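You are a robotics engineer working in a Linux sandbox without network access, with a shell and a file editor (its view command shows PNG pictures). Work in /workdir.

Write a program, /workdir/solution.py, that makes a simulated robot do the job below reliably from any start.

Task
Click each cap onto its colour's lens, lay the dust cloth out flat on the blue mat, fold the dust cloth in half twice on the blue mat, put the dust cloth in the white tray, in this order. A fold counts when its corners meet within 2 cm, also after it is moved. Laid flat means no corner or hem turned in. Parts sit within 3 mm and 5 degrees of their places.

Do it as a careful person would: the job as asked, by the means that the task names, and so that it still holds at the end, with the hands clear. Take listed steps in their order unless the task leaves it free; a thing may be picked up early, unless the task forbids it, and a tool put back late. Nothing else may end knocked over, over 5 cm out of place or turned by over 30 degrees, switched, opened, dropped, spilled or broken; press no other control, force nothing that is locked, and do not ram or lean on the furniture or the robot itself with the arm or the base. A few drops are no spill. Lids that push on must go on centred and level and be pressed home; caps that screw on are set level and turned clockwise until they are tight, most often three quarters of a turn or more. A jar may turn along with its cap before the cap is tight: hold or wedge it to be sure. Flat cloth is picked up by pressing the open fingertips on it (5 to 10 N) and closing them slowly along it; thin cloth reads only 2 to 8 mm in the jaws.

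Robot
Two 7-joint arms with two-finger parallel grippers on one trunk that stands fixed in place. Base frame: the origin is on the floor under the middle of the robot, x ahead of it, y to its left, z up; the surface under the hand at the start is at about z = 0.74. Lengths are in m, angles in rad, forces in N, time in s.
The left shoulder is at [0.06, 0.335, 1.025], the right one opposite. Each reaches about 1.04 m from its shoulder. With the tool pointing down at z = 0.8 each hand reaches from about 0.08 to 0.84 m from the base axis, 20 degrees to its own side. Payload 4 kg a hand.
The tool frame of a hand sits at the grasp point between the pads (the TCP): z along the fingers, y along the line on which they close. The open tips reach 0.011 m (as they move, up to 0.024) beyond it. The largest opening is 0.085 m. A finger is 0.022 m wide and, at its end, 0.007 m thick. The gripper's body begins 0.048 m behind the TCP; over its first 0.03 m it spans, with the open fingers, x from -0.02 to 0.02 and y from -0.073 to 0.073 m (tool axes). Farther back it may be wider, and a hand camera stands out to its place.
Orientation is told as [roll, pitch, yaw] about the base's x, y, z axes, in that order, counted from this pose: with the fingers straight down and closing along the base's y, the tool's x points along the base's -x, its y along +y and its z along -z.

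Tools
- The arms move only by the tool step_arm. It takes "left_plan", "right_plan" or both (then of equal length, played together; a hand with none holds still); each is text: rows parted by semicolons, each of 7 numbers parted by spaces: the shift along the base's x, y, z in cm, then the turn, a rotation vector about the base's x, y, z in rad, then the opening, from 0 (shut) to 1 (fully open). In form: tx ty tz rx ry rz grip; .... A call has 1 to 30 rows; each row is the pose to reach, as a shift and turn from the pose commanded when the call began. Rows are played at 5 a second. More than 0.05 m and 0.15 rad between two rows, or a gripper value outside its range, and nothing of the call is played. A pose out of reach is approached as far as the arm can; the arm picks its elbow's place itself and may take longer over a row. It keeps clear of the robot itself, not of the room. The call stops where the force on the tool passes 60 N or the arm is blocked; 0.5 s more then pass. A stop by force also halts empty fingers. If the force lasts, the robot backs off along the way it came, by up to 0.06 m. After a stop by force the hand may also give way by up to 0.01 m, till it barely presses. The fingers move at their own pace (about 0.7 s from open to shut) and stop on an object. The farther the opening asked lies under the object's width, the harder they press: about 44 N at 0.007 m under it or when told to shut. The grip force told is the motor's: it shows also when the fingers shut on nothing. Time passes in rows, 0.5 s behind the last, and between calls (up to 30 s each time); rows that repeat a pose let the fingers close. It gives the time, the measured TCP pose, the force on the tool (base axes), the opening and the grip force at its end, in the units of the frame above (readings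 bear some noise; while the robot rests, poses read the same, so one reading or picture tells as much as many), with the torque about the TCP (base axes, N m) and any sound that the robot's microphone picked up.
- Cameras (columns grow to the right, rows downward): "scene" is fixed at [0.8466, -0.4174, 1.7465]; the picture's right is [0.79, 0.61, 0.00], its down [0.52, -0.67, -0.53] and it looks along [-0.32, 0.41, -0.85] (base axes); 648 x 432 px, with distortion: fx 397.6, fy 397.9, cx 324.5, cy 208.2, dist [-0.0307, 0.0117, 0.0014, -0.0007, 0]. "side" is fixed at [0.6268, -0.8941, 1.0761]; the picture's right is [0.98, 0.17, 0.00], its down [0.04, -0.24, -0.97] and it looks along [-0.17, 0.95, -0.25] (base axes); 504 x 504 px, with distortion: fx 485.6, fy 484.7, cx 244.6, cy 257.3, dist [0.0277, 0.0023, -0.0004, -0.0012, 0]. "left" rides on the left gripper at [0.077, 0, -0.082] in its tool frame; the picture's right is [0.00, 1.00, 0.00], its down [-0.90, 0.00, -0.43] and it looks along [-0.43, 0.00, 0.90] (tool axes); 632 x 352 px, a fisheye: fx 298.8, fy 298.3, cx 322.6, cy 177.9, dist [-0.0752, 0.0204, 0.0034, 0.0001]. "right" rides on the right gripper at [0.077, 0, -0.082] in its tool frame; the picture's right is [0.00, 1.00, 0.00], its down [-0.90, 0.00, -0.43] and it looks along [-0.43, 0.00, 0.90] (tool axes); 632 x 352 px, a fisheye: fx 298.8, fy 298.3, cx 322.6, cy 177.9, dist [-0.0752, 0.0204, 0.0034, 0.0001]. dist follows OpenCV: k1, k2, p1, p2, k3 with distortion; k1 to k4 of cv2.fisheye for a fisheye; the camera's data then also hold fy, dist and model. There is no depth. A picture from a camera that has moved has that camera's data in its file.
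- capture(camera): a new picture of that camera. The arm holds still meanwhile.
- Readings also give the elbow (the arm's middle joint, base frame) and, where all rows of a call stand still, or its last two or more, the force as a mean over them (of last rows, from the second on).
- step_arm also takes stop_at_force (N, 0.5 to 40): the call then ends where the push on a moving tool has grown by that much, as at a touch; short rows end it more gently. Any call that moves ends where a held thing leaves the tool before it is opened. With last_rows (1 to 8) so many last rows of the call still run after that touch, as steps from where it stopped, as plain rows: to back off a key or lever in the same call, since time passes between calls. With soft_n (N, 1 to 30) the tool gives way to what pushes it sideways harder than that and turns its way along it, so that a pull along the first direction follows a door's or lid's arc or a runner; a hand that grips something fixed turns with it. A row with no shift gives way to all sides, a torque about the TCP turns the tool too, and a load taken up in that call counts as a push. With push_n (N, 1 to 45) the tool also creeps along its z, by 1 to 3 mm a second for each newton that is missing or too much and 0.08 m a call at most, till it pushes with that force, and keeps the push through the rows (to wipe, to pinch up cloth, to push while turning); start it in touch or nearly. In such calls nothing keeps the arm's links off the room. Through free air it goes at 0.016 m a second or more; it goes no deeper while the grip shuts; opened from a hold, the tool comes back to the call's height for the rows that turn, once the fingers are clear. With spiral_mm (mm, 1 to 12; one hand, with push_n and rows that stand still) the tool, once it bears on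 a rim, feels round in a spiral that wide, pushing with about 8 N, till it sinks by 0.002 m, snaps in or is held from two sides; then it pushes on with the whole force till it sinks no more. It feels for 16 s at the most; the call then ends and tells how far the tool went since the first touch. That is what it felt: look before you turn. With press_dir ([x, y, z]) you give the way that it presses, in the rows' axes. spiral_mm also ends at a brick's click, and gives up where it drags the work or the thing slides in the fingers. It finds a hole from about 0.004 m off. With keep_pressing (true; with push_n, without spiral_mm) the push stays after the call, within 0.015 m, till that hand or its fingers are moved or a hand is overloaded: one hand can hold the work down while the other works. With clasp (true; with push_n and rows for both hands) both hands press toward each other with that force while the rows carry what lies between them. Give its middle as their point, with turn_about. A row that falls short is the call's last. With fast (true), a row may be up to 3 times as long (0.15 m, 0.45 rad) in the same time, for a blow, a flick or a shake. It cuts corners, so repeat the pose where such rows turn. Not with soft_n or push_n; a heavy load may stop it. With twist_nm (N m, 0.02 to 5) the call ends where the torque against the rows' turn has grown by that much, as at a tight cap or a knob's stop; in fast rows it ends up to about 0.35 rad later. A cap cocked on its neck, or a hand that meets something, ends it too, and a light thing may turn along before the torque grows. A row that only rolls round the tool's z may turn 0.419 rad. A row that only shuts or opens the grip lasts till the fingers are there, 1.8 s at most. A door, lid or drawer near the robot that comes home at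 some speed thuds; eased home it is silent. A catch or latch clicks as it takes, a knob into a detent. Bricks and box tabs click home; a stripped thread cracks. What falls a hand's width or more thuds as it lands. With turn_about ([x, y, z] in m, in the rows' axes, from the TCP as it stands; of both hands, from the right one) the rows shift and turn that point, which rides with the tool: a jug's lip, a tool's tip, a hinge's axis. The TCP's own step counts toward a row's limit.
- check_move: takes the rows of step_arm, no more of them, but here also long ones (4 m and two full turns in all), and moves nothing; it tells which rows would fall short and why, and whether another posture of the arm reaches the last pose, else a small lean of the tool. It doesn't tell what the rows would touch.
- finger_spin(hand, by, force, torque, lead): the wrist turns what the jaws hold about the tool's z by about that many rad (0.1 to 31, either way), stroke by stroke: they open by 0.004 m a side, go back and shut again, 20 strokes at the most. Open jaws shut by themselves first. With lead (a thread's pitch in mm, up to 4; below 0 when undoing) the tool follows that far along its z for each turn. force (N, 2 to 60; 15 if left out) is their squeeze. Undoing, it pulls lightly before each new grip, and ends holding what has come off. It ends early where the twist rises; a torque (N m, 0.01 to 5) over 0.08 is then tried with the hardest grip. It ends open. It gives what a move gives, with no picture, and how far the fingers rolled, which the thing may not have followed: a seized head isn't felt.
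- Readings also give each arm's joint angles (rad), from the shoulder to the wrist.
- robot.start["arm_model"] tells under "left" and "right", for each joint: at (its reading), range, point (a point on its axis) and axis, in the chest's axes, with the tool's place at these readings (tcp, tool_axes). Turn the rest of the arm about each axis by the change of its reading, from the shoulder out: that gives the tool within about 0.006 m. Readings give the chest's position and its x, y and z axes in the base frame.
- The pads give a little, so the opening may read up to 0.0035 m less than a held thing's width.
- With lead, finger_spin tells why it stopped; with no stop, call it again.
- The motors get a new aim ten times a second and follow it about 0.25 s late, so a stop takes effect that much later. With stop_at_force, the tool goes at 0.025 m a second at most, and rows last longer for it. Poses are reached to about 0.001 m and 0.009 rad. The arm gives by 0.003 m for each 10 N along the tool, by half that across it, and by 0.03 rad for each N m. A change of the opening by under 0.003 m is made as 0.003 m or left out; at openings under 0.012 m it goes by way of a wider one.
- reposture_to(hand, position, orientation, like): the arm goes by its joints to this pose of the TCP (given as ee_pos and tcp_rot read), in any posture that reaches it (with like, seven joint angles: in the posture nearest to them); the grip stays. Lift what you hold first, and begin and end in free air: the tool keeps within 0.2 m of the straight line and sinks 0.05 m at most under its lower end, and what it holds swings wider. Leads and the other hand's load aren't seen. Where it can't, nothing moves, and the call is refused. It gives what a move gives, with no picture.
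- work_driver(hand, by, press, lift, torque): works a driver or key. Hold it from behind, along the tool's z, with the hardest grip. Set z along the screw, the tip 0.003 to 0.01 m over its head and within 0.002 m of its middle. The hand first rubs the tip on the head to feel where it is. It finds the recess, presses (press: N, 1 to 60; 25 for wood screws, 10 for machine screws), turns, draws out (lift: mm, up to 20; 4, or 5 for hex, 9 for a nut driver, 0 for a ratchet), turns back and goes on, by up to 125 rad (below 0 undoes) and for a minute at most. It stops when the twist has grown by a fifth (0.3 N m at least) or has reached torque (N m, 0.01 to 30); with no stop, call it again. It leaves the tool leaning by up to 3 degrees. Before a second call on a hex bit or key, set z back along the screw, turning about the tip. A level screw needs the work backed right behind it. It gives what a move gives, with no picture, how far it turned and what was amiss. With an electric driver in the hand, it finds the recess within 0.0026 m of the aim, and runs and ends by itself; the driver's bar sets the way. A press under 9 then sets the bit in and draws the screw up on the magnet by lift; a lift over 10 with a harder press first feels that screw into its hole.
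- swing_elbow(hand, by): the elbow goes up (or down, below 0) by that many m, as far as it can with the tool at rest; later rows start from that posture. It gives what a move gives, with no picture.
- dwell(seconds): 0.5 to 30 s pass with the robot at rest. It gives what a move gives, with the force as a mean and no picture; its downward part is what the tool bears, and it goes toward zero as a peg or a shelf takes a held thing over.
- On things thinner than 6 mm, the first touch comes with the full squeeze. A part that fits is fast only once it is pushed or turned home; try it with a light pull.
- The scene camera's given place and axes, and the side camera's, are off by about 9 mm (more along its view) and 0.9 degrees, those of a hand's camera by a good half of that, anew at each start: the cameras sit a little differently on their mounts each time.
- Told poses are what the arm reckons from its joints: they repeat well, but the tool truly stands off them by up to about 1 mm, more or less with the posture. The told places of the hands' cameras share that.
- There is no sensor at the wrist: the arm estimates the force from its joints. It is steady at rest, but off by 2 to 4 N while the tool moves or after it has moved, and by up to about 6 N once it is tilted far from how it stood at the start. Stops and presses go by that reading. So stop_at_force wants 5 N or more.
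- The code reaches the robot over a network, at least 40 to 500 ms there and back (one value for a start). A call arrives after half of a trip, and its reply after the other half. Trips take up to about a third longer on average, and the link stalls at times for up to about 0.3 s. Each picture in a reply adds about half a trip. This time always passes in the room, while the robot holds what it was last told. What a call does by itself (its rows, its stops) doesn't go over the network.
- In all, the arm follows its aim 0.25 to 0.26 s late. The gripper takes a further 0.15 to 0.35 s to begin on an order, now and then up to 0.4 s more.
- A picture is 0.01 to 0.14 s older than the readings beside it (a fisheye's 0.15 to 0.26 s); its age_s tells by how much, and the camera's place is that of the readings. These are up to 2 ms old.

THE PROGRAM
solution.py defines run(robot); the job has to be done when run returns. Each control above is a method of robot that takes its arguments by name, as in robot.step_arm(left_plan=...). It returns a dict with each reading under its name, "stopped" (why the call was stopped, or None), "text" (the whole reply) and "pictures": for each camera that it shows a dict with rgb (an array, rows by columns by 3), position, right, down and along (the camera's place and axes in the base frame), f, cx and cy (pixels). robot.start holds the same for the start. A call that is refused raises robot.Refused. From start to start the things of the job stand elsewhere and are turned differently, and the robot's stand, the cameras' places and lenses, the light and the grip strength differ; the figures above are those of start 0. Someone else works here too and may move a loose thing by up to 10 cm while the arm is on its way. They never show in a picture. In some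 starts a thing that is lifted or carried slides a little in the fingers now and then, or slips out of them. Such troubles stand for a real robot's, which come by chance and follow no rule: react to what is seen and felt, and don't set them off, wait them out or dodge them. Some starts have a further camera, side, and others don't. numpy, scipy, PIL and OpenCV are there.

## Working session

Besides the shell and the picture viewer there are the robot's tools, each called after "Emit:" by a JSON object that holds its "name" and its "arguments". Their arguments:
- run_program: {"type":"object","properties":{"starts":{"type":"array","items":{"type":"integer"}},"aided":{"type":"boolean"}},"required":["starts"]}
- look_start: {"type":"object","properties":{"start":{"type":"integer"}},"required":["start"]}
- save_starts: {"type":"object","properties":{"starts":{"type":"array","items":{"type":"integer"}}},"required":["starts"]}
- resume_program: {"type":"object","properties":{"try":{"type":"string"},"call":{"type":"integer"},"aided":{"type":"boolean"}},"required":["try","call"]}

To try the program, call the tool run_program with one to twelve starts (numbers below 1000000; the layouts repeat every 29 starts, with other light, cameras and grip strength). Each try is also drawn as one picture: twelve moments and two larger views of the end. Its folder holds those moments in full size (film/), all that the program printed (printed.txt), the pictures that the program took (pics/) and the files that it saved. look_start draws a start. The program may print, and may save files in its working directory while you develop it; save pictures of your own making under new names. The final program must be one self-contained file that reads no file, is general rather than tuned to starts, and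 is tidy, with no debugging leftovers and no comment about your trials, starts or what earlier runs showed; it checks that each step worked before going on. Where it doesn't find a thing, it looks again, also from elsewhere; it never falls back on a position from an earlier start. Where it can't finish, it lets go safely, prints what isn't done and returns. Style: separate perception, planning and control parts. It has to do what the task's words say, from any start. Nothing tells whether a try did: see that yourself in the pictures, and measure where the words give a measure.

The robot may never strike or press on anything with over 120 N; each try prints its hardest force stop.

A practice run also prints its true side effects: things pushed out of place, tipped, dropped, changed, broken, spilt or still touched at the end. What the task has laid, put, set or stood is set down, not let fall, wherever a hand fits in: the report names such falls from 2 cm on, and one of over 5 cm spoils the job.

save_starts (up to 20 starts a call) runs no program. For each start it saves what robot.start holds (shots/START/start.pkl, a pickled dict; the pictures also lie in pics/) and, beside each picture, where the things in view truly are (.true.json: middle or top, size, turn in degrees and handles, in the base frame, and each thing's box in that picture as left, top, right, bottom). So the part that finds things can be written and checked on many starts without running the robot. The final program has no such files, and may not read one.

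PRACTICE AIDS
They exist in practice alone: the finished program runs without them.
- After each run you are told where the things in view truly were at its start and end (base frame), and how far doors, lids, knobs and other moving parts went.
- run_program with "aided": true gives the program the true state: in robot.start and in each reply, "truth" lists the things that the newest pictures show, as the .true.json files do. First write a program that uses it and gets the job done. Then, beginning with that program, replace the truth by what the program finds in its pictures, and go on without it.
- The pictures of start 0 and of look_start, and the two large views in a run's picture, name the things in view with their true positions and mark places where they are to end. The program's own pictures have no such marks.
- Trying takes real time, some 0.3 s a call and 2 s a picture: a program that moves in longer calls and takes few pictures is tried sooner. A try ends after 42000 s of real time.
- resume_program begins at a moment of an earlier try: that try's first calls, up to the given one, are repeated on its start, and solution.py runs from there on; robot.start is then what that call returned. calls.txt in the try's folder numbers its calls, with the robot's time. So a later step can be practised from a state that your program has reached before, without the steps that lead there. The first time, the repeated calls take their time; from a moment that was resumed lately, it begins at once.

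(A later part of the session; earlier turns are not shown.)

Emit:
{"name": "resume_program", "arguments": {"try": "189_start1024", "call": 192, "aided": true}}

```text
start 1024: the program ran to its end; ended at 368 s after 8 calls; force stops 0; side effects: lc cloth is still touched; picture: runs/190_start1024/film.png
truly, at the start (base frame, m): purple lens cap middle [0.485, -0.581, 0.746], turned -110.0 degrees; red lens cap middle [0.679, -0.479, 0.746], turned 103.0 degrees; yellow lens cap middle [0.658, -0.418, 0.746], turned -49.0 degrees; green lens cap middle [0.75, -0.443, 0.746], turned 30.0 degrees; blue lens cap middle [0.543, -0.479, 0.746], turned -11.0 degrees; dust cloth middle [0.638, -0.034, 0.751], its own corners [[0.515, -0.236, 0.743], [0.662, -0.167, 0.743], [0.77, 0.16, 0.762], [0.636, 0.094, 0.743]], 39% lying open; blue mat top [0.675, -0.06, 0.742], turned -90.0 degrees; white tray top [0.581, 0.329, 0.744], turned -91.0 degrees; chamber cover middle [0.58, -0.62, 0.757], turned -90.0 degrees
truly, at the end (base frame, m): purple lens cap middle [0.503, -0.37, 0.776], turned -30.0 degrees; red lens cap middle [0.555, -0.37, 0.782], turned 143.0 degrees; yellow lens cap middle [0.611, -0.37, 0.79], turned -32.0 degrees; green lens cap middle [0.67, -0.37, 0.778], turned 63.0 degrees; blue lens cap middle [0.733, -0.37, 0.786], turned 81.0 degrees; dust cloth middle [0.654, -0.011, 0.874], its own corners [[0.658, -0.162, 0.785], [0.651, 0.13, 0.783], [0.648, 0.137, 0.777], [0.636, -0.154, 0.782]], 8% lying open; blue mat top [0.675, -0.06, 0.742], turned -90.0 degrees; white tray top [0.581, 0.329, 0.744], turned -91.0 degrees; white tray middle [0.581, 0.329, 0.755], turned -91.0 degrees
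```

Emit:
{"name": "resume_program", "arguments": {"try": "189_start1024", "call": 192, "aided": true}}

```text
start 1024: the program ran to its end; ended at 371 s after 8 calls; force stops 0; side effects: lc cloth is still touched; picture: runs/191_start1024/film.png
truly, at the start (base frame, m): purple lens cap middle [0.485, -0.581, 0.746], turned -110.0 degrees; red lens cap middle [0.679, -0.479, 0.746], turned 103.0 degrees; yellow lens cap middle [0.658, -0.418, 0.746], turned -49.0 degrees; green lens cap middle [0.75, -0.443, 0.746], turned 30.0 degrees; blue lens cap middle [0.543, -0.479, 0.746], turned -11.0 degrees; dust cloth middle [0.638, -0.034, 0.751], its own corners [[0.515, -0.236, 0.743], [0.662, -0.167, 0.743], [0.77, 0.16, 0.762], [0.636, 0.094, 0.743]], 39% lying open; blue mat top [0.675, -0.06, 0.742], turned -90.0 degrees; white tray top [0.581, 0.329, 0.744], turned -91.0 degrees; chamber cover middle [0.58, -0.62, 0.757], turned -90.0 degrees
truly, at the end (base frame, m): purple lens cap middle [0.503, -0.37, 0.776], turned -30.0 degrees; red lens cap middle [0.555, -0.37, 0.782], turned 143.0 degrees; yellow lens cap middle [0.611, -0.37, 0.79], turned -32.0 degrees; green lens cap middle [0.67, -0.37, 0.778], turned 63.0 degrees; blue lens cap middle [0.733, -0.37, 0.786], turned 81.0 degrees; dust cloth middle [0.653, -0.011, 0.874], its own corners [[0.658, -0.161, 0.785], [0.651, 0.13, 0.783], [0.648, 0.137, 0.777], [0.635, -0.154, 0.782]], 8% lying open; blue mat top [0.675, -0.06, 0.742], turned -90.0 degrees; white tray top [0.581, 0.329, 0.744], turned -91.0 degrees; white tray middle [0.581, 0.329, 0.755], turned -91.0 degrees
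```

Emit:
{"name": "resume_program", "arguments": {"try": "189_start1024", "call": 192, "aided": true}}

```text
start 1024: the program ran to its end; ended at 368 s after 8 calls; force stops 0; side effects: lc cloth is still touched; picture: runs/192_start1024/film.png
truly, at the start (base frame, m): purple lens cap middle [0.485, -0.581, 0.746], turned -110.0 degrees; red lens cap middle [0.679, -0.479, 0.746], turned 103.0 degrees; yellow lens cap middle [0.658, -0.418, 0.746], turned -49.0 degrees; green lens cap middle [0.75, -0.443, 0.746], turned 30.0 degrees; blue lens cap middle [0.543, -0.479, 0.746], turned -11.0 degrees; dust cloth middle [0.638, -0.034, 0.751], its own corners [[0.515, -0.236, 0.743], [0.662, -0.167, 0.743], [0.77, 0.16, 0.762], [0.636, 0.094, 0.743]], 39% lying open; blue mat top [0.675, -0.06, 0.742], turned -90.0 degrees; white tray top [0.581, 0.329, 0.744], turned -91.0 degrees; chamber cover middle [0.58, -0.62, 0.757], turned -90.0 degrees
truly, at the end (base frame, m): purple lens cap middle [0.503, -0.37, 0.776], turned -30.0 degrees; red lens cap middle [0.555, -0.37, 0.782], turned 143.0 degrees; yellow lens cap middle [0.611, -0.37, 0.79], turned -32.0 degrees; green lens cap middle [0.67, -0.37, 0.778], turned 63.0 degrees; blue lens cap middle [0.733, -0.37, 0.786], turned 81.0 degrees; dust cloth middle [0.653, -0.01, 0.877], its own corners [[0.659, -0.161, 0.787], [0.649, 0.13, 0.787], [0.646, 0.139, 0.781], [0.637, -0.153, 0.783]], 8% lying open; blue mat top [0.675, -0.06, 0.742], turned -90.0 degrees; white tray top [0.581, 0.329, 0.744], turned -91.0 degrees; white tray middle [0.581, 0.329, 0.755], turned -91.0 degrees
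```

Emit:
{"name": "resume_program", "arguments": {"try": "189_start1024", "call": 192, "aided": true}}

```text
start 1024: the program ran to its end; ended at 369 s after 8 calls; force stops 0; side effects: lc cloth is still touched; picture: runs/193_start1024/film.png
truly, at the start (base frame, m): purple lens cap middle [0.485, -0.581, 0.746], turned -110.0 degrees; red lens cap middle [0.679, -0.479, 0.746], turned 103.0 degrees; yellow lens cap middle [0.658, -0.418, 0.746], turned -49.0 degrees; green lens cap middle [0.75, -0.443, 0.746], turned 30.0 degrees; blue lens cap middle [0.543, -0.479, 0.746], turned -11.0 degrees; dust cloth middle [0.638, -0.034, 0.751], its own corners [[0.515, -0.236, 0.743], [0.662, -0.167, 0.743], [0.77, 0.16, 0.762], [0.636, 0.094, 0.743]], 39% lying open; blue mat top [0.675, -0.06, 0.742], turned -90.0 degrees; white tray top [0.581, 0.329, 0.744], turned -91.0 degrees; chamber cover middle [0.58, -0.62, 0.757], turned -90.0 degrees
truly, at the end (base frame, m): purple lens cap middle [0.503, -0.37, 0.776], turned -30.0 degrees; red lens cap middle [0.555, -0.37, 0.782], turned 143.0 degrees; yellow lens cap middle [0.611, -0.37, 0.79], turned -32.0 degrees; green lens cap middle [0.67, -0.37, 0.778], turned 63.0 degrees; blue lens cap middle [0.733, -0.37, 0.786], turned 81.0 degrees; dust cloth middle [0.652, -0.016, 0.863], its own corners [[0.656, -0.181, 0.784], [0.651, 0.11, 0.753], [0.653, 0.141, 0.78], [0.637, -0.155, 0.776]], 10% lying open; blue mat top [0.675, -0.06, 0.742], turned -90.0 degrees; white tray top [0.581, 0.329, 0.744], turned -91.0 degrees; white tray middle [0.581, 0.329, 0.755], turned -91.0 degrees
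```

```bash
cd /workdir && for d in runs/19[0-3]_*; do echo $d; cat $d/log.txt; done; cat exp/counter; sed -n 1,80p src/90_dev.py
```

```text
runs/190_start1024
VARIANT 0 (0 0.5000 (1 1 0 0) 9)
[0.2 0.6 0.4] [1.2 0.2 0.2] -> [0.9 0.3 8.5] [0.4 -1.0 9.4] z [1.4 1.9] l [178] [-172] r [172] [-174] | l [-8.1 184] [-1.2 178] GAP 9 w2.9 r [-23 177] [-15.4 180] GAP 8 w2.9
runs/191_start1024
VARIANT 1 (0 0.5000 (1 1 0.8500 0.7000 0.5500 0.4000 0 0) 9)
[0.2 0.6 0.4] [1.2 0.2 0.2] -> [0.9 -1.4 8.2] [2.5 0.3 8.8] z [1.5 1.9] l [178] [-172] r [171] [-173] | l [-8.2 185] [-1.3 179] GAP 9 w2.4 r [-23 177] [-16.4 180] GAP 8 w2.4
runs/192_start1024
VARIANT 2 (0 0.5000 (1 1 0 0) 5.5000)
[0.2 0.6 0.4] [1.2 0.2 0.2] -> [-0.8 1.0 5.3] [-0.5 -0.9 6.4] z [1.4 1.9] l [178] [-171] r [170] [-174] | l [-10.5 183] [-1.6 177] GAP 11 w2.4 r [-22 177] [-14.2 181] GAP 9 w2.9
runs/193_start1024
VARIANT 3 (0 0.3600 (1 1 0 0) 9)
[0.1 0.2 0.4] [0.8 -0.1 -0.5] -> [-1.2 -1.8 8.5] [-1.2 0.5 9.3] z [1.3 2.0] l [172] [-192] r [173] [-180] | l [18.8 209] [-12.4 182] GAP 41 w1.1 r [-43 178] [-17.1 187] GAP 28 w2.0
4
import time as _time
_T=[_time.time()]
QUIET=[True]
def log_step(A,rows,options):
    r=A.reading; gap=min(hand_gap(*[rows[h][k] if h in rows else A.pose(h) for h in HANDS]) for k in range(len(next(iter(rows.values())))))
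    odd=['GAP %.3f'%gap]*(gap<0.015)+[l[:150] for l in r['text'].split('\n') if 'out of reach' in l or l.startswith('heard') and 'snap' not in l]
    for h in rows:
        j=r[h+'_joint angles']
        if j[1]<0.2 or abs(j[0])>1.8 or abs(j[6])>2.95: odd.append('%s joints %s'%(h,j))
    if QUIET[0] and not odd and (not r['stopped'] or 'spiral_mm' in options or 'left the tool' in r['stopped']): return
    log('  STEP t=%.1f'%r['time_s'],(r['stopped'] or '')[:110],odd or '',' | '.join('%s %s F%s w%.4f'%(h[0],r[h+'_ee_pos'],r[h+'_force'],r[h+'_width']) for h in rows))
def truth(r):
    return {t['name']:t for t in (r.get('truth') or [])}
def true_corners(A,show=True):
    c=truth(A.reading).get('dust cloth')
    if not c: return None
    k=np.array(c['own_corners'])
    if show: print('  CLOTH',c['own_corners'],c['lies_open'],c['top_z'],{f'{i}{j}':int(round(1000*np.linalg.norm(k[i]-k[j]))) for i in range(4) for j in range(i)})
    return k
def pinch(A,tg,g0=0.55,force=7,n=10,shift=None,g1=0):
    A.follow([{h:tips_at(h,xy,0.035,R,g0) for h,(xy,R) in tg.items()},{h:tips_at(h,xy,0.002,R,g0) for h,(xy,R) in tg.items()}])
    rows={}
    for h in tg:
        p=A.pose(h); s=shift[h] if shift else np.zeros(3)
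        rows[h]=[p]*2+[Pose(p.p+s*k/n,p.R,g0+(g1-g0)*k/n) for k in range(1,n+1)]+[Pose(p.p+s,p.R,g1)]
    return A.play(rows,push_n=force)
def chk(A,hand,poses):
    now=A.pose(hand)
    plan="; ".join(" ".join("%.4f"%v for v in [*(100*(p.p-now.p)),*turn_between(now.R,p.R),p.grip]) for p in poses)
    t=A.robot.check_move(**{hand+'_plan':plan})['text']
    return 'ok' if t.startswith('every') else t[26:200]
def lower_tip_at(p,R,grip):
    w=grip*FULL_OPENING; n=R[:,1]*np.sign(R[2,1])
    return Pose(np.array(p)+n*w/2-(TIP_AHEAD-0.013*grip**2)*R[:,2],R,grip)

np.set_printoptions(precision=4,suppress=True,legacy='1.25')
def _fmt(a):
    if isinstance(a,(float,np.floating)): return '%.4f'%a
    if isinstance(a,np.ndarray): return '['+' '.join('%.0f'%(1000*x) if abs(x)>0.02 else '%.1f'%(1000*x) for x in a.ravel())+']'
    if isinstance(a,(tuple,list)): return '('+' '.join(_fmt(x) for x in a)+')'
    return str(a)
_LOG=[None]
def log(*a):
    if _LOG[0] is None: _LOG[0]=open('log.txt','w')
    _LOG[0].write(' '.join(_fmt(x) for x in a)+'\n'); _LOG[0].flush()
def true_cap(A,c):
    t=truth(A.reading).get(c+' lens cap'); return t and (np.array(t['centre']),t['tilt'])
def log_cloth(A,tag):
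    c=truth(A.reading).get('dust cloth')
    if not c: return None
    k=np.array(c['own_corners']); d={f'{i}{j}':int(round(1000*np.linalg.norm(k[i]-k[j]))) for i in range(4) for j in range(i)}
    near=' '.join('%s:%d'%(a,b) for a,b in d.items() if b<100)
    log(' CLOTH',tag,'t%.0f'%A.reading['time_s'],*(k[:2] if near.count(':')>1 else k),near,'open %.2f'%c['lies_open'],'top %.3f'%c['top_z'])
    return k
def rel(A,hand,p):
    q=A.pose(hand); return (p-tips_of(q))@q.R
def rel_near(A,hand):
    k=true_corners(A,0)
    if k is None: return ''
    t=tips_of(A.pose(hand)); i=np.linalg.norm(k-t,axis=1).argmin(); return ('%s c%d w%.1f'%(hand[0],i,1000*A.width(hand)),rel(A,hand,k[i]))
def true_ends(A,hand):
    k=true_corners(A,0)
    if k is None: return ''
    t=tips_of(A.pose(hand)); i=np.argsort(np.abs(k[:,1]-t[1]))[:2]
    return [rel(A,hand,k[j]) for j in i]
def save_site(A,S):
    import pickle
    pickle.dump(dict(gains=A.gains,mounts=A.mounts,mat=tuple(S.mat),mats={h:tuple(m) for h,m in S.mats.items()},edge=S.table_edge,model=A.robot.start['arm_model']),open('site.pkl','wb'))
def load_site(robot,name):
    import pickle
    d=pickle.load(open(f'/workdir/runs/{name}/site.pkl','rb')); robot.start['pictures']={h:dict(rgb=np.full((2,2,3),255)) for h in HANDS}; robot.start['arm_model']=d['model']
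    A=Arms(robot); A.mounts=d['mounts']; A.gains=d.get('gains',A.gains); S=Site.__new__(Site); S.arms=A; S.mat=Rectangle(*d['mat']); S.mats={h:Rectangle(*m) for h,m in d['mats'].items()}; S.table_edge=d['edge']
    for h in HANDS:
        if A.width(h)<0.007: A.grip[h]=0
    return A,S
def resumed(robot):
    import glob,pickle,os
    t=robot.start['time_s']; p=np.array(robot.start['left_ee_pos'])
    found=[f for f in sorted(glob.glob('/workdir/runs/*_start*/site.pkl'))[-40:] if os.path.exists(f[:-8]+'calls.txt') and any(l.split()[3]=='dwell' and abs(float(l.split()[1])-t)<0.06 for l in open(f[:-8]+'calls.txt') if len(l.split())>3)
```

```bash
cd /workdir && ls -la src && grep -n "def \|^class " src/5*.py src/4*.py | head -120
```

```text
total 148
drwxr-xr-x  2 agent agent  4096 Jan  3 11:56 .
drwxr-xr-x 31 agent agent  4096 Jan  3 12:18 ..
-rw-r--r--  1 agent agent  2012 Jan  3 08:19 00_head.py
-rw-r--r--  1 agent agent  4624 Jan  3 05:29 10_see.py
-rw-r--r--  1 agent agent  5864 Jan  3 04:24 12_table.py
-rw-r--r--  1 agent agent  8293 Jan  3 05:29 14_caps.py
-rw-r--r--  1 agent agent  9955 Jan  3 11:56 16_cloth.py
-rw-r--r--  1 agent agent  2557 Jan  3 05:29 18_tray.py
-rw-r--r--  1 agent agent  4676 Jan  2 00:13 20_kin.py
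-rw-r--r--  1 agent agent  1436 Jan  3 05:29 21_survey.py
-rw-r--r--  1 agent agent  3568 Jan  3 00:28 22_capplan.py
-rw-r--r--  1 agent agent 20030 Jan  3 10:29 24_clothplan.py
-rw-r--r--  1 agent agent  6838 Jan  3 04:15 30_arms.py
-rw-r--r--  1 agent agent  2032 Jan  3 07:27 35_site.py
-rw-r--r--  1 agent agent 10298 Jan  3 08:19 40_capjob.py
-rw-r--r--  1 agent agent 18227 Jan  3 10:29 50_clothjob.py
-rw-r--r--  1 agent agent   962 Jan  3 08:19 60_run.py
-rw-r--r--  1 agent agent  5885 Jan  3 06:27 90_dev.py
src/50_clothjob.py:12:class ClothWork:
src/50_clothjob.py:15:    def __init__(self, arms, site):
src/50_clothjob.py:22:    def finish(self):
src/50_clothjob.py:36:    def lift(self, hands, height):
src/50_clothjob.py:39:    def rise(self):
src/50_clothjob.py:45:    def slip_off(self, hand):
src/50_clothjob.py:52:    def part_hands(self):
src/50_clothjob.py:58:    def let_go(self):
src/50_clothjob.py:69:    def step_aside(self, hand):
src/50_clothjob.py:76:    def trail(self, hand):
src/50_clothjob.py:81:    def carry(self, ways, step):
src/50_clothjob.py:87:    def look_over(self):
src/50_clothjob.py:95:    def overview(self):
src/50_clothjob.py:103:    def press_along(self, strokes, outline, radius):
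src/50_clothjob.py:114:    def pinch(self, nips, outline, radius):
src/50_clothjob.py:120:    def has_pleat(self, hand):
src/50_clothjob.py:123:    def unpinch(self, nips):
src/50_clothjob.py:130:    def take_corner(self, hand, corner):
src/50_clothjob.py:151:    def spread(self, corners):
src/50_clothjob.py:168:    def pick_up(self, hand, nip, outline):
src/50_clothjob.py:176:    def unfold(self, outline):
src/50_clothjob.py:185:    def shake_out(self, outline):
src/50_clothjob.py:193:    def slide(self, strokes):
src/50_clothjob.py:202:    def lay_flat(self):
src/50_clothjob.py:224:    def pinch_middles(self, nips, outline):
src/50_clothjob.py:234:    def fold_once(self, outline, corners):
src/50_clothjob.py:247:    def halved(self, goal):
src/50_clothjob.py:255:    def scoop_up(self, plan):
src/50_clothjob.py:262:    def fold_again(self, half):
src/50_clothjob.py:287:    def quartered(self, outline):
src/50_clothjob.py:297:    def note_tray(self, hand, view):
src/50_clothjob.py:305:    def look_at_tray(self):
src/50_clothjob.py:319:    def shift(self, stroke, outline):
src/50_clothjob.py:323:    def lay_in_tray(self, folded, outline):
src/50_clothjob.py:339:    def stow(self):
src/40_capjob.py:9:class Capping:
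src/40_capjob.py:14:    def __init__(self, arms, site):
src/40_capjob.py:33:    def cap_all(self):
src/40_capjob.py:37:    def cap(self, colour):
src/40_capjob.py:50:    def let_go(self, colour):
src/40_capjob.py:55:    def move(self, pose, **options):
src/40_capjob.py:58:    def set_grip(self, grip):
src/40_capjob.py:61:    def look(self):
src/40_capjob.py:64:    def rise(self):
src/40_capjob.py:68:    def yaw_for(self, colour, pose_at, failed=()):
src/40_capjob.py:73:    def search(self, colour):
src/40_capjob.py:88:    def pick(self, colour):
src/40_capjob.py:103:    def grasp(self, colour, middle, yaw):
src/40_capjob.py:122:    def note_offset(self, middle):
src/40_capjob.py:126:    def clasp(self, middle):
src/40_capjob.py:130:    def held_at(self, middle, R):
src/40_capjob.py:133:    def put_on(self, colour):
src/40_capjob.py:166:    def seat(self, lens, R):
src/40_capjob.py:177:    def put_back(self, colour):
src/40_capjob.py:188:    def take_off(self, colour):
src/40_capjob.py:198:    def press_home(self, colour):
```

```bash
cd /workdir && sed -n 186,204p runs/189_start1024/calls.txt | cut -c1-260; cat runs/189_start1024/printed.txt
```

```text
186 343.7 s step_arm
187 345.0 s dwell
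188 345.3 s capture
189 345.8 s capture
190 348.2 s step_arm
191 350.9 s step_arm
192 352.2 s dwell
193 352.5 s capture
194 353.1 s capture
195 359.8 s step_arm
196 361.4 s step_arm
197 362.8 s dwell
198 363.1 s capture
199 363.6 s capture
200 365.0 s step_arm
201 367.1 s step_arm
202 368.2 s step_arm
203 369.8 s step_arm
204 371.4 s step_arm
green cap: it was not between the fingers
cloth: the fingers missed the middle of an edge
Done: the lenses are capped and the folded cloth is in the tray.
```

```bash
cd /workdir && cat src/50_clothjob.py
```

```text
# ---------------------------------------------------------------------------
# Control: the cloth
# ---------------------------------------------------------------------------

PLEAT_WIDTHS = (0.00175, 0.0045)
STACK_WIDTHS = (0.0035, 0.008)
CLOTH_TRIES = 16


class ClothWork:
    """Both hands spread the cloth, fold it twice and put it in the tray."""

    def __init__(self, arms, site):
        self.arms, self.site, self.mat = arms, site, site.mat
        self.tray = self.half = self.folded = None
        self.folds = 0
        self.spreads = 0
        self.shakes = 0

    def finish(self):
        """Goes on from wherever a trouble has left the cloth; gives the steps that are left undone."""
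        for _ in range(CLOTH_TRIES):
            try:
                if self.folds < 2:
                    self.fold_again(self.fold_once(*self.lay_flat()))
                self.stow()
                return []
            except SETBACKS as trouble:
                print(f"cloth: {trouble}")
                log("TROUBLE", trouble); log_cloth(self.arms, "then")  # DEV
                self.let_go()
        return ["folding the cloth"] * (self.folds < 2) + ["putting the cloth in the tray"]

    def lift(self, hands, height):
        self.arms.follow([{hand: pose._replace(p=pose.p + height * UP) for hand in hands if (pose := self.arms.pose(hand))}])

    def rise(self):
        """Lifts the hands that are near the table."""
        low = [hand for hand in HANDS if self.arms.pose(hand).p[2] < TABLE_Z + 0.12]
        if low:
            self.lift(low, 0.07)

    def slip_off(self, hand):
        """Opens a hand and draws it back along its fingers."""
        pose = self.arms.pose(hand)
        pose = pose._replace(grip=max(pose.grip, 0.3))
        back = pose._replace(p=pose.p - 0.045 * pose.R[:, 2])
        self.arms.follow([{hand: pose}, {hand: back}, {hand: back._replace(p=point(back.p, max(back.p[2], TABLE_Z + 0.16)))}])

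    def part_hands(self):
        poses = self.arms.poses()
        if hand_gap(*poses.values()) < 0.03:
            apart = unit(point(balls(poses["left"]).mean(0) - balls(poses["right"]).mean(0), 0))
            self.arms.follow([{hand: pose._replace(p=pose.p + 0.02 * (SIDE[hand] * apart + UP)) for hand, pose in poses.items()}])

    def let_go(self):
        """Sets down what the hands hold, and takes them clear, as far as each of these moves succeeds."""
        with suppress(Trouble):
            self.part_hands()
        aloft = [hand for hand in HANDS if self.arms.holds(hand) and tips_of(self.arms.pose(hand))[2] > MAT_Z + 0.05][:1]
        others = sorted((hand for hand in HANDS if hand not in aloft), key=lambda hand: -SIDE[hand] * self.arms.pose(hand).p[1])
        for move, hands in ((self.slip_off, others), (self.step_aside, others), (self.trail, aloft)):
            for hand in hands:
                with suppress(Trouble):
                    move(hand)

    def step_aside(self, hand):
        """Comes back from among the tall things first, as a move by the joints may swing wide."""
        pose = self.arms.pose(hand)
        if pose.p[0] > self.mat.x - 0.1:
            self.arms.travel({hand: Pose(np.array([self.mat.x - 0.15, pose.p[1], TABLE_Z + 0.28]), tool(azimuth(-pose.R[:, 0])), 1)})
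        self.arms.reposture(hand, aside_pose(hand, self.mat))

    def trail(self, hand):
        self.arms.follow(trailing_way(hand, self.arms.pose(hand), self.mat), step=0.035)
        self.slip_off(hand)
        self.folds = 0

    def carry(self, ways, step):
        """Moves the held cloth, and checks that the hands still have it."""
        self.arms.follow(ways, step=step)
        if not all(self.arms.holds(hand) for hand in ways[0]):
            raise Trouble("it has left the fingers")

    def look_over(self):
        """Lifts both hands over the mat and takes their pictures."""
        self.rise()
        self.arms.travel({hand: overview_pose(hand, self.mat) for hand in HANDS})
        views = self.arms.look(*HANDS)
        log_cloth(self.arms, "overview")  # DEV
        return views

    def overview(self):
        """The cloth's outline; where it is not on the mat, or has been on its way to the tray, it is looked for there too."""
        views = self.look_over()
        if self.tray is None:
            with suppress(Trouble):
                return Outline(views, self.mat)
        return Outline(views + self.look_at_tray(), self.mat)

    def press_along(self, strokes, outline, radius):
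        """Presses the fingertips on the cloth, if it still lies as it did, and keeps them pressed through some poses."""
        starts = {hand: poses[0] for hand, poses in strokes.items()}
        self.arms.travel({hand: pose._replace(p=pose.p + 0.046 * UP) for hand, pose in starts.items()})
        self.arms.follow([starts], stop_at_force=15)
        if not all(outline.matches(view, tips_of(pose)[:2], radius) for view, pose in zip(self.arms.look(*starts), starts.values())):
            log(" match", DEBUG["match"])  # DEV
            raise Trouble("it has been moved")
        self.arms.play({hand: [pose._replace(p=pose.p + self.arms.pose(hand).p - poses[0].p) for pose in poses]
                        for hand, poses in strokes.items()}, push_n=9, press_dir=DOWNWARD)

    def pinch(self, nips, outline, radius):
        self.press_along({hand: [nip_pose(nip, 0.004)._replace(grip=share * nip.opening) for share in (1, 1, 0, 0)]
                          for hand, nip in nips.items()}, outline, radius)
        self.lift(nips, 0.025)
        log(" pinch", DEBUG["match"], [rel_near(self.arms, hand) for hand in nips])  # DEV

    def has_pleat(self, hand):
        return PLEAT_WIDTHS[0] < self.arms.width(hand) < PLEAT_WIDTHS[1]

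    def unpinch(self, nips):
        """Sets the pleats down and opens the fingers along the cloth, which smooths them out."""
        self.arms.follow([{hand: nip_pose(nip, 0.003)._replace(grip=0) for hand, nip in nips.items()}])
        self.arms.play({hand: [self.arms.pose(hand)._replace(grip=share * nip.opening) for share in (0, 0, 1)]
                        for hand, nip in nips.items()}, push_n=5, press_dir=DOWNWARD)
        self.lift(nips, 0.04)

    def take_corner(self, hand, corner):
        """Looks at a corner from close by and pinches it, anew after each miss; gives the corner as it was taken."""
        nip = corner_nip(hand, corner)[0]
        for attempt in range(5):
            self.arms.travel({hand: nip_pose(nip, 0.14)._replace(grip=1)})
            outline = Outline(self.arms.look(hand), self.mat)
            was = corner.xy  # DEV
            seen = outline.corner_near(corner.xy, 0.04)
            if seen and corner_nip(hand, seen._replace(way=corner.way)):
                corner = seen._replace(way=corner.way)
            elif abs(outline.depth(nip.xy) - 0.015) > 0.013:
                self.spreads += 1
                raise Trouble("a corner is not where it was")
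            k = true_corners(self.arms, 0); log(" corner", hand, "%.2f" % corner.flaw, "moved", corner.xy - was, "err", k is not None and min(corner.xy - k[:, :2], key=np.linalg.norm))  # DEV
            nip = corner_nip(hand, corner)[0]
            self.pinch({hand: nip}, outline, 0.05)
            if self.has_pleat(hand) or attempt >= 2 and self.arms.holds(hand):
                return corner
            self.unpinch({hand: nip})
        raise Trouble("the fingers got no hold of a corner")

    def spread(self, corners):
        self.spreads += 1
        if hand_gap(self.arms.pose("left"), nip_pose(corner_nip("right", corners["right"])[0], 0.14)) < 0.1:
            self.arms.travel({"left": aside_pose("left", self.mat)})
        corners["right"] = self.take_corner("right", corners["right"])
        self.arms.follow([{"right": SpreadPlan(corners, self.mat).making_room("right")}])
        corners["left"] = self.take_corner("left", corners["left"])
        plan = SpreadPlan(corners, self.mat)
        self.lift(HANDS, 0.05)
        self.arms.follow(plan.stretch(self.arms.poses()), stop_at_force=8)
        plan.note_span(self.arms.poses())
        log(" span", plan.half_span, [self.arms.force(hand) / 1000 for hand in HANDS])  # DEV
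        self.carry(plan.hang(), 0.04)
        self.arms.follow(plan.lay(), step=0.025)
        log(" laid", [rel_near(self.arms, hand) for hand in HANDS])  # DEV
        self.arms.follow(plan.release(), step=0.012)

    def pick_up(self, hand, nip, outline):
        self.arms.travel({other: aside_pose(other, self.mat) for other in HANDS if other != hand})
        for _ in range(2):
            self.pinch({hand: nip}, outline, 0.05)
            if self.arms.holds(hand):
                return
        raise Trouble("the fingers closed on nothing")

    def unfold(self, outline):
        nip, way = unfolding(self.half, self.mat)
        self.half = None
        if outline.depth(nip.xy) > 0.01:
            self.pick_up("right", nip, outline)
            self.arms.follow(way, step=0.03)
            self.slip_off("right")
            self.folds = 0

    def shake_out(self, outline):
        """Undoes folds and tangles, each time from another side, so that other corners show."""
        hand, nip = loose_end(outline, self.mat, -2.0 + 2.4 * self.shakes)
        self.shakes += 1
        self.pick_up(hand, nip, outline)
        self.trail(hand)
        self.spreads = 0

    def slide(self, strokes):
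        """Presses the shut fingertips on the cloth and slides it over the mat."""
        self.arms.travel({hand: nip_pose(start, 0.05) for hand, (start, _) in strokes.items()})
        self.arms.follow([{hand: nip_pose(start, 0.004) for hand, (start, _) in strokes.items()}])
        self.arms.play({hand: [between(nip_pose(start, 0.004), nip_pose(end, 0.004), share) for share in (0, 0, *np.linspace(0, 1, 11))]
                        for hand, (start, end) in strokes.items()}, push_n=6, press_dir=DOWNWARD)
        log(" slide", [(a.xy, b.xy - a.xy) for a, b in strokes.values()])  # DEV
        self.lift(strokes, 0.03)

    def lay_flat(self):
        """Works on the cloth till it lies flat; gives its outline and its corners."""
        smoothed = 0
        for _ in range(10):
            outline = self.overview()
            corners = outline.flat_corners()
            log("flat?", corners is not None, DEBUG["flat"], "area %.3f" % (outline.area / CLOTH_SIZE.prod()))  # DEV
            if corners is not None and (smoothed or not self.spreads):
                self.folds = self.spreads = 0
                return outline, corners
            smoothed = smoothed + 1 if outline.area > 0.9 * CLOTH_SIZE.prod() and smoothed < 2 else 0
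            if smoothed:
                self.slide(drawing_strokes(outline, self.mat))
            elif self.half:
                self.unfold(outline)
            elif self.folds == 0 and self.spreads < 4 and (corners := short_edge(outline, self.mat)):
                log("spread", DEBUG["pairs"][:3], [k.xy for k in corners.values()])  # DEV
                self.spread(corners)
            else:
                self.shake_out(outline)
        raise Trouble("it does not lie flat")

    def pinch_middles(self, nips, outline):
        """Pinches the middles of edges, and checks that as much cloth lies on either side of each hand."""
        self.pinch(nips, outline, 0.2)
        for view, hand in zip(self.arms.look(*nips), nips):
            even = evenly_pleated(view, self.mat, tips_of(self.arms.pose(hand))[:2], nips[hand].yaw)
            log(" off", hand, even, DEBUG["ends"], "t", self.arms.reading["time_s"], "true", true_ends(self.arms, hand), "tips", *tips_of(self.arms.pose(hand))[:2], nips[hand].yaw)  # DEV
            if not (even and self.has_pleat(hand)):
                self.unpinch(nips)
                raise Trouble("the fingers missed the middle of an edge")

    def fold_once(self, outline, corners):
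        """Leaves the left hand on the crease; gives the rectangle of the halved cloth."""
        plan = FirstFoldPlan(outline, corners, self.mat, self.site.table_edge)
        self.pinch_middles(plan.nips, outline)
        self.folds = 1
        self.carry(plan.hang(), 0.03)
        self.carry(plan.lay(), 0.025)
        self.half = plan.goal
        self.arms.follow(plan.release(), step=0.03)
        self.lift(["right"], 0.08)
        self.arms.travel({"right": looking_pose(plan.goal.middle - 0.03 * plan.goal.axes[1], FOLD_YAW + np.pi, 0.26)})
        return self.halved(plan.goal)

    def halved(self, goal):
        outline, beyond = Outline(self.arms.look("right"), self.mat), self.site.table_edge + 0.005
        half = outline.sheet(HALF_SIZE, goal, beyond)
        log_cloth(self.arms, "half"); log("half", np.array(half), outline.fits(half, HALF_SIZE, HALF_PLAY, beyond), DEBUG["fits"])  # DEV
        if not outline.fits(half, HALF_SIZE, HALF_PLAY, beyond):
            raise Trouble("the first fold is askew")
        return half

    def scoop_up(self, plan):
        first, *others = plan.approach()
        self.arms.travel(first)
        self.arms.follow(others)
        self.arms.follow(plan.scoop.close(), step=0.006)
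        log(" scoop overhang", plan.scoop.overhang, rel_near(self.arms, plan.scoop.hand))  # DEV

    def fold_again(self, half):
        plan = SecondFoldPlan(half, self.mat, self.site.table_edge)
        self.arms.reposture("right", plan.above_corners(), WRIST_BENT_BACK)
        self.arms.follow(plan.approach())
        self.arms.follow(plan.scoop.close(), step=0.006)
        log(" scoop overhang", plan.scoop.overhang, rel_near(self.arms, plan.scoop.hand))  # DEV
        if not self.has_pleat("right"):
            raise Trouble("the fingers did not get both corners")
        self.half = None
        plan.note_holds({hand: tips_of(self.arms.pose(hand))[:2] for hand in HANDS})
        self.carry(plan.hang(), 0.03)
        self.carry(plan.lay(), 0.02)
        for ahead in (0.09, 0.04):
            self.carry(plan.back(ahead), 0.02)
            seen = {hand: lower_corner(view, self.mat, plan.lower[hand], plan.end.axes * [[-SIDE[hand]], [-1]])
                    for hand, view in zip(HANDS, self.arms.look(*HANDS))}
            log_stack(self.arms, "seen " + _fmt([xy if xy is None else xy - plan.lower[hand] for hand, xy in seen.items()]), plan.end)  # DEV
            plan.note_corners(seen)
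        DEBUG["end"] = plan.end  # DEV
        self.arms.follow(plan.land(), step=0.015)
        for hand in ("right", "left"):
            self.arms.follow(plan.release(hand), step=0.03)
        self.folds, self.folded = 2, plan.goal
        self.lift(HANDS, 0.08)

    def quartered(self, outline):
        """The rectangle of the twice folded cloth, turned about as it was last."""
        guess = Rectangle.around(outline.border)
        self.folded = outline.sheet(QUARTER_SIZE, guess._replace(yaw=self.folded.yaw + wrap(guess.yaw - self.folded.yaw, np.pi / 2)))
        log("folded", np.array(self.folded), "area %.3f" % (4 * outline.area / np.prod(CLOTH_SIZE)), outline.fits(self.folded, QUARTER_SIZE, QUARTER_PLAY), DEBUG["fits"])  # DEV
        if not outline.fits(self.folded, QUARTER_SIZE, QUARTER_PLAY):
            self.folds = 1
            raise Trouble("the second fold is askew")
        return self.folded

    def note_tray(self, hand, view):
        """Keeps the tray's place if a view confirms enough of its outline; tells whether it does."""
        tray, confirmed = find_tray(view, self.site.mats[hand])
        log("tray", hand, tray and np.array(tray), confirmed, truth(self.arms.reading).get("white tray", {}).get("top"))  # DEV
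        if confirmed > 0.65:
            self.tray = tray
        return confirmed > 0.65

    def look_at_tray(self):
        """The left hand's view of the tray; the right one looks too where that is not enough to tell its place."""
        views = []
        for hand, other in (HANDS, HANDS[::-1]):
            self.arms.travel({other: aside_pose(other, self.mat)})
            self.arms.travel({hand: tray_poses(self.mat)[hand]})
            views += self.arms.look(hand)
            if self.note_tray(hand, views[-1]):
                break
        if self.tray is None:
            raise Trouble("the tray is not in sight")
        self.arms.travel({"right": aside_pose("right", self.mat)})
        return views[:1]

    def shift(self, stroke, outline):
        self.press_along(stroke, outline, 0.15)
        self.lift(stroke, 0.06)

    def lay_in_tray(self, folded, outline):
        plan = StowPlan(folded, self.mat, self.site.table_edge)
        gaps(self.arms, "before", folded.yaw)  # DEV
        self.shift(plan.to_edge(), outline)
        self.folded = plan.goal
        gaps(self.arms, "drawn", STOW_YAW); log_stack(self.arms, "at", Rectangle(*plan.goal.corners[3], STOW_YAW, 0, 0)); k = true_corners(self.arms, 0); log("  z", k is not None and k[:, 2] - TABLE_Z)  # DEV
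        self.scoop_up(plan)
        gaps(self.arms, "scooped", STOW_YAW)  # DEV
        if not STACK_WIDTHS[0] < self.arms.width("left") < STACK_WIDTHS[1]:
            raise Trouble("the fingers did not get all four corners")
        self.carry(plan.hang() + plan.carry(self.tray), 0.035)
        self.note_tray("left", self.arms.look("left")[0])
        self.carry(plan.lay(self.tray), 0.025)
        self.arms.follow(plan.release(self.tray))
        self.rise()

    def stow(self):
        """Goes on till the cloth is seen folded and all inside the tray."""
        views = self.look_over()
        log_stack(self.arms, "released", DEBUG["end"])  # DEV
        views += self.look_at_tray()
        for _ in range(4):
            outline = Outline(views, self.mat)
            folded = self.quartered(outline)
            gaps(self.arms, "stow", self.tray.yaw); log("in tray", self.tray.outside(outline.border).max())  # DEV
            if self.tray.outside(outline.border).max() < -0.003:
                return
            if self.tray.outside(folded.middle) < 0:
                self.shift(shifting(folded, self.tray, folded.axes @ (self.tray.middle - folded.middle) / 2), outline)
            else:
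                self.lay_in_tray(folded, outline)
            views = self.look_at_tray()
        raise Trouble("it is not all inside the tray")
```

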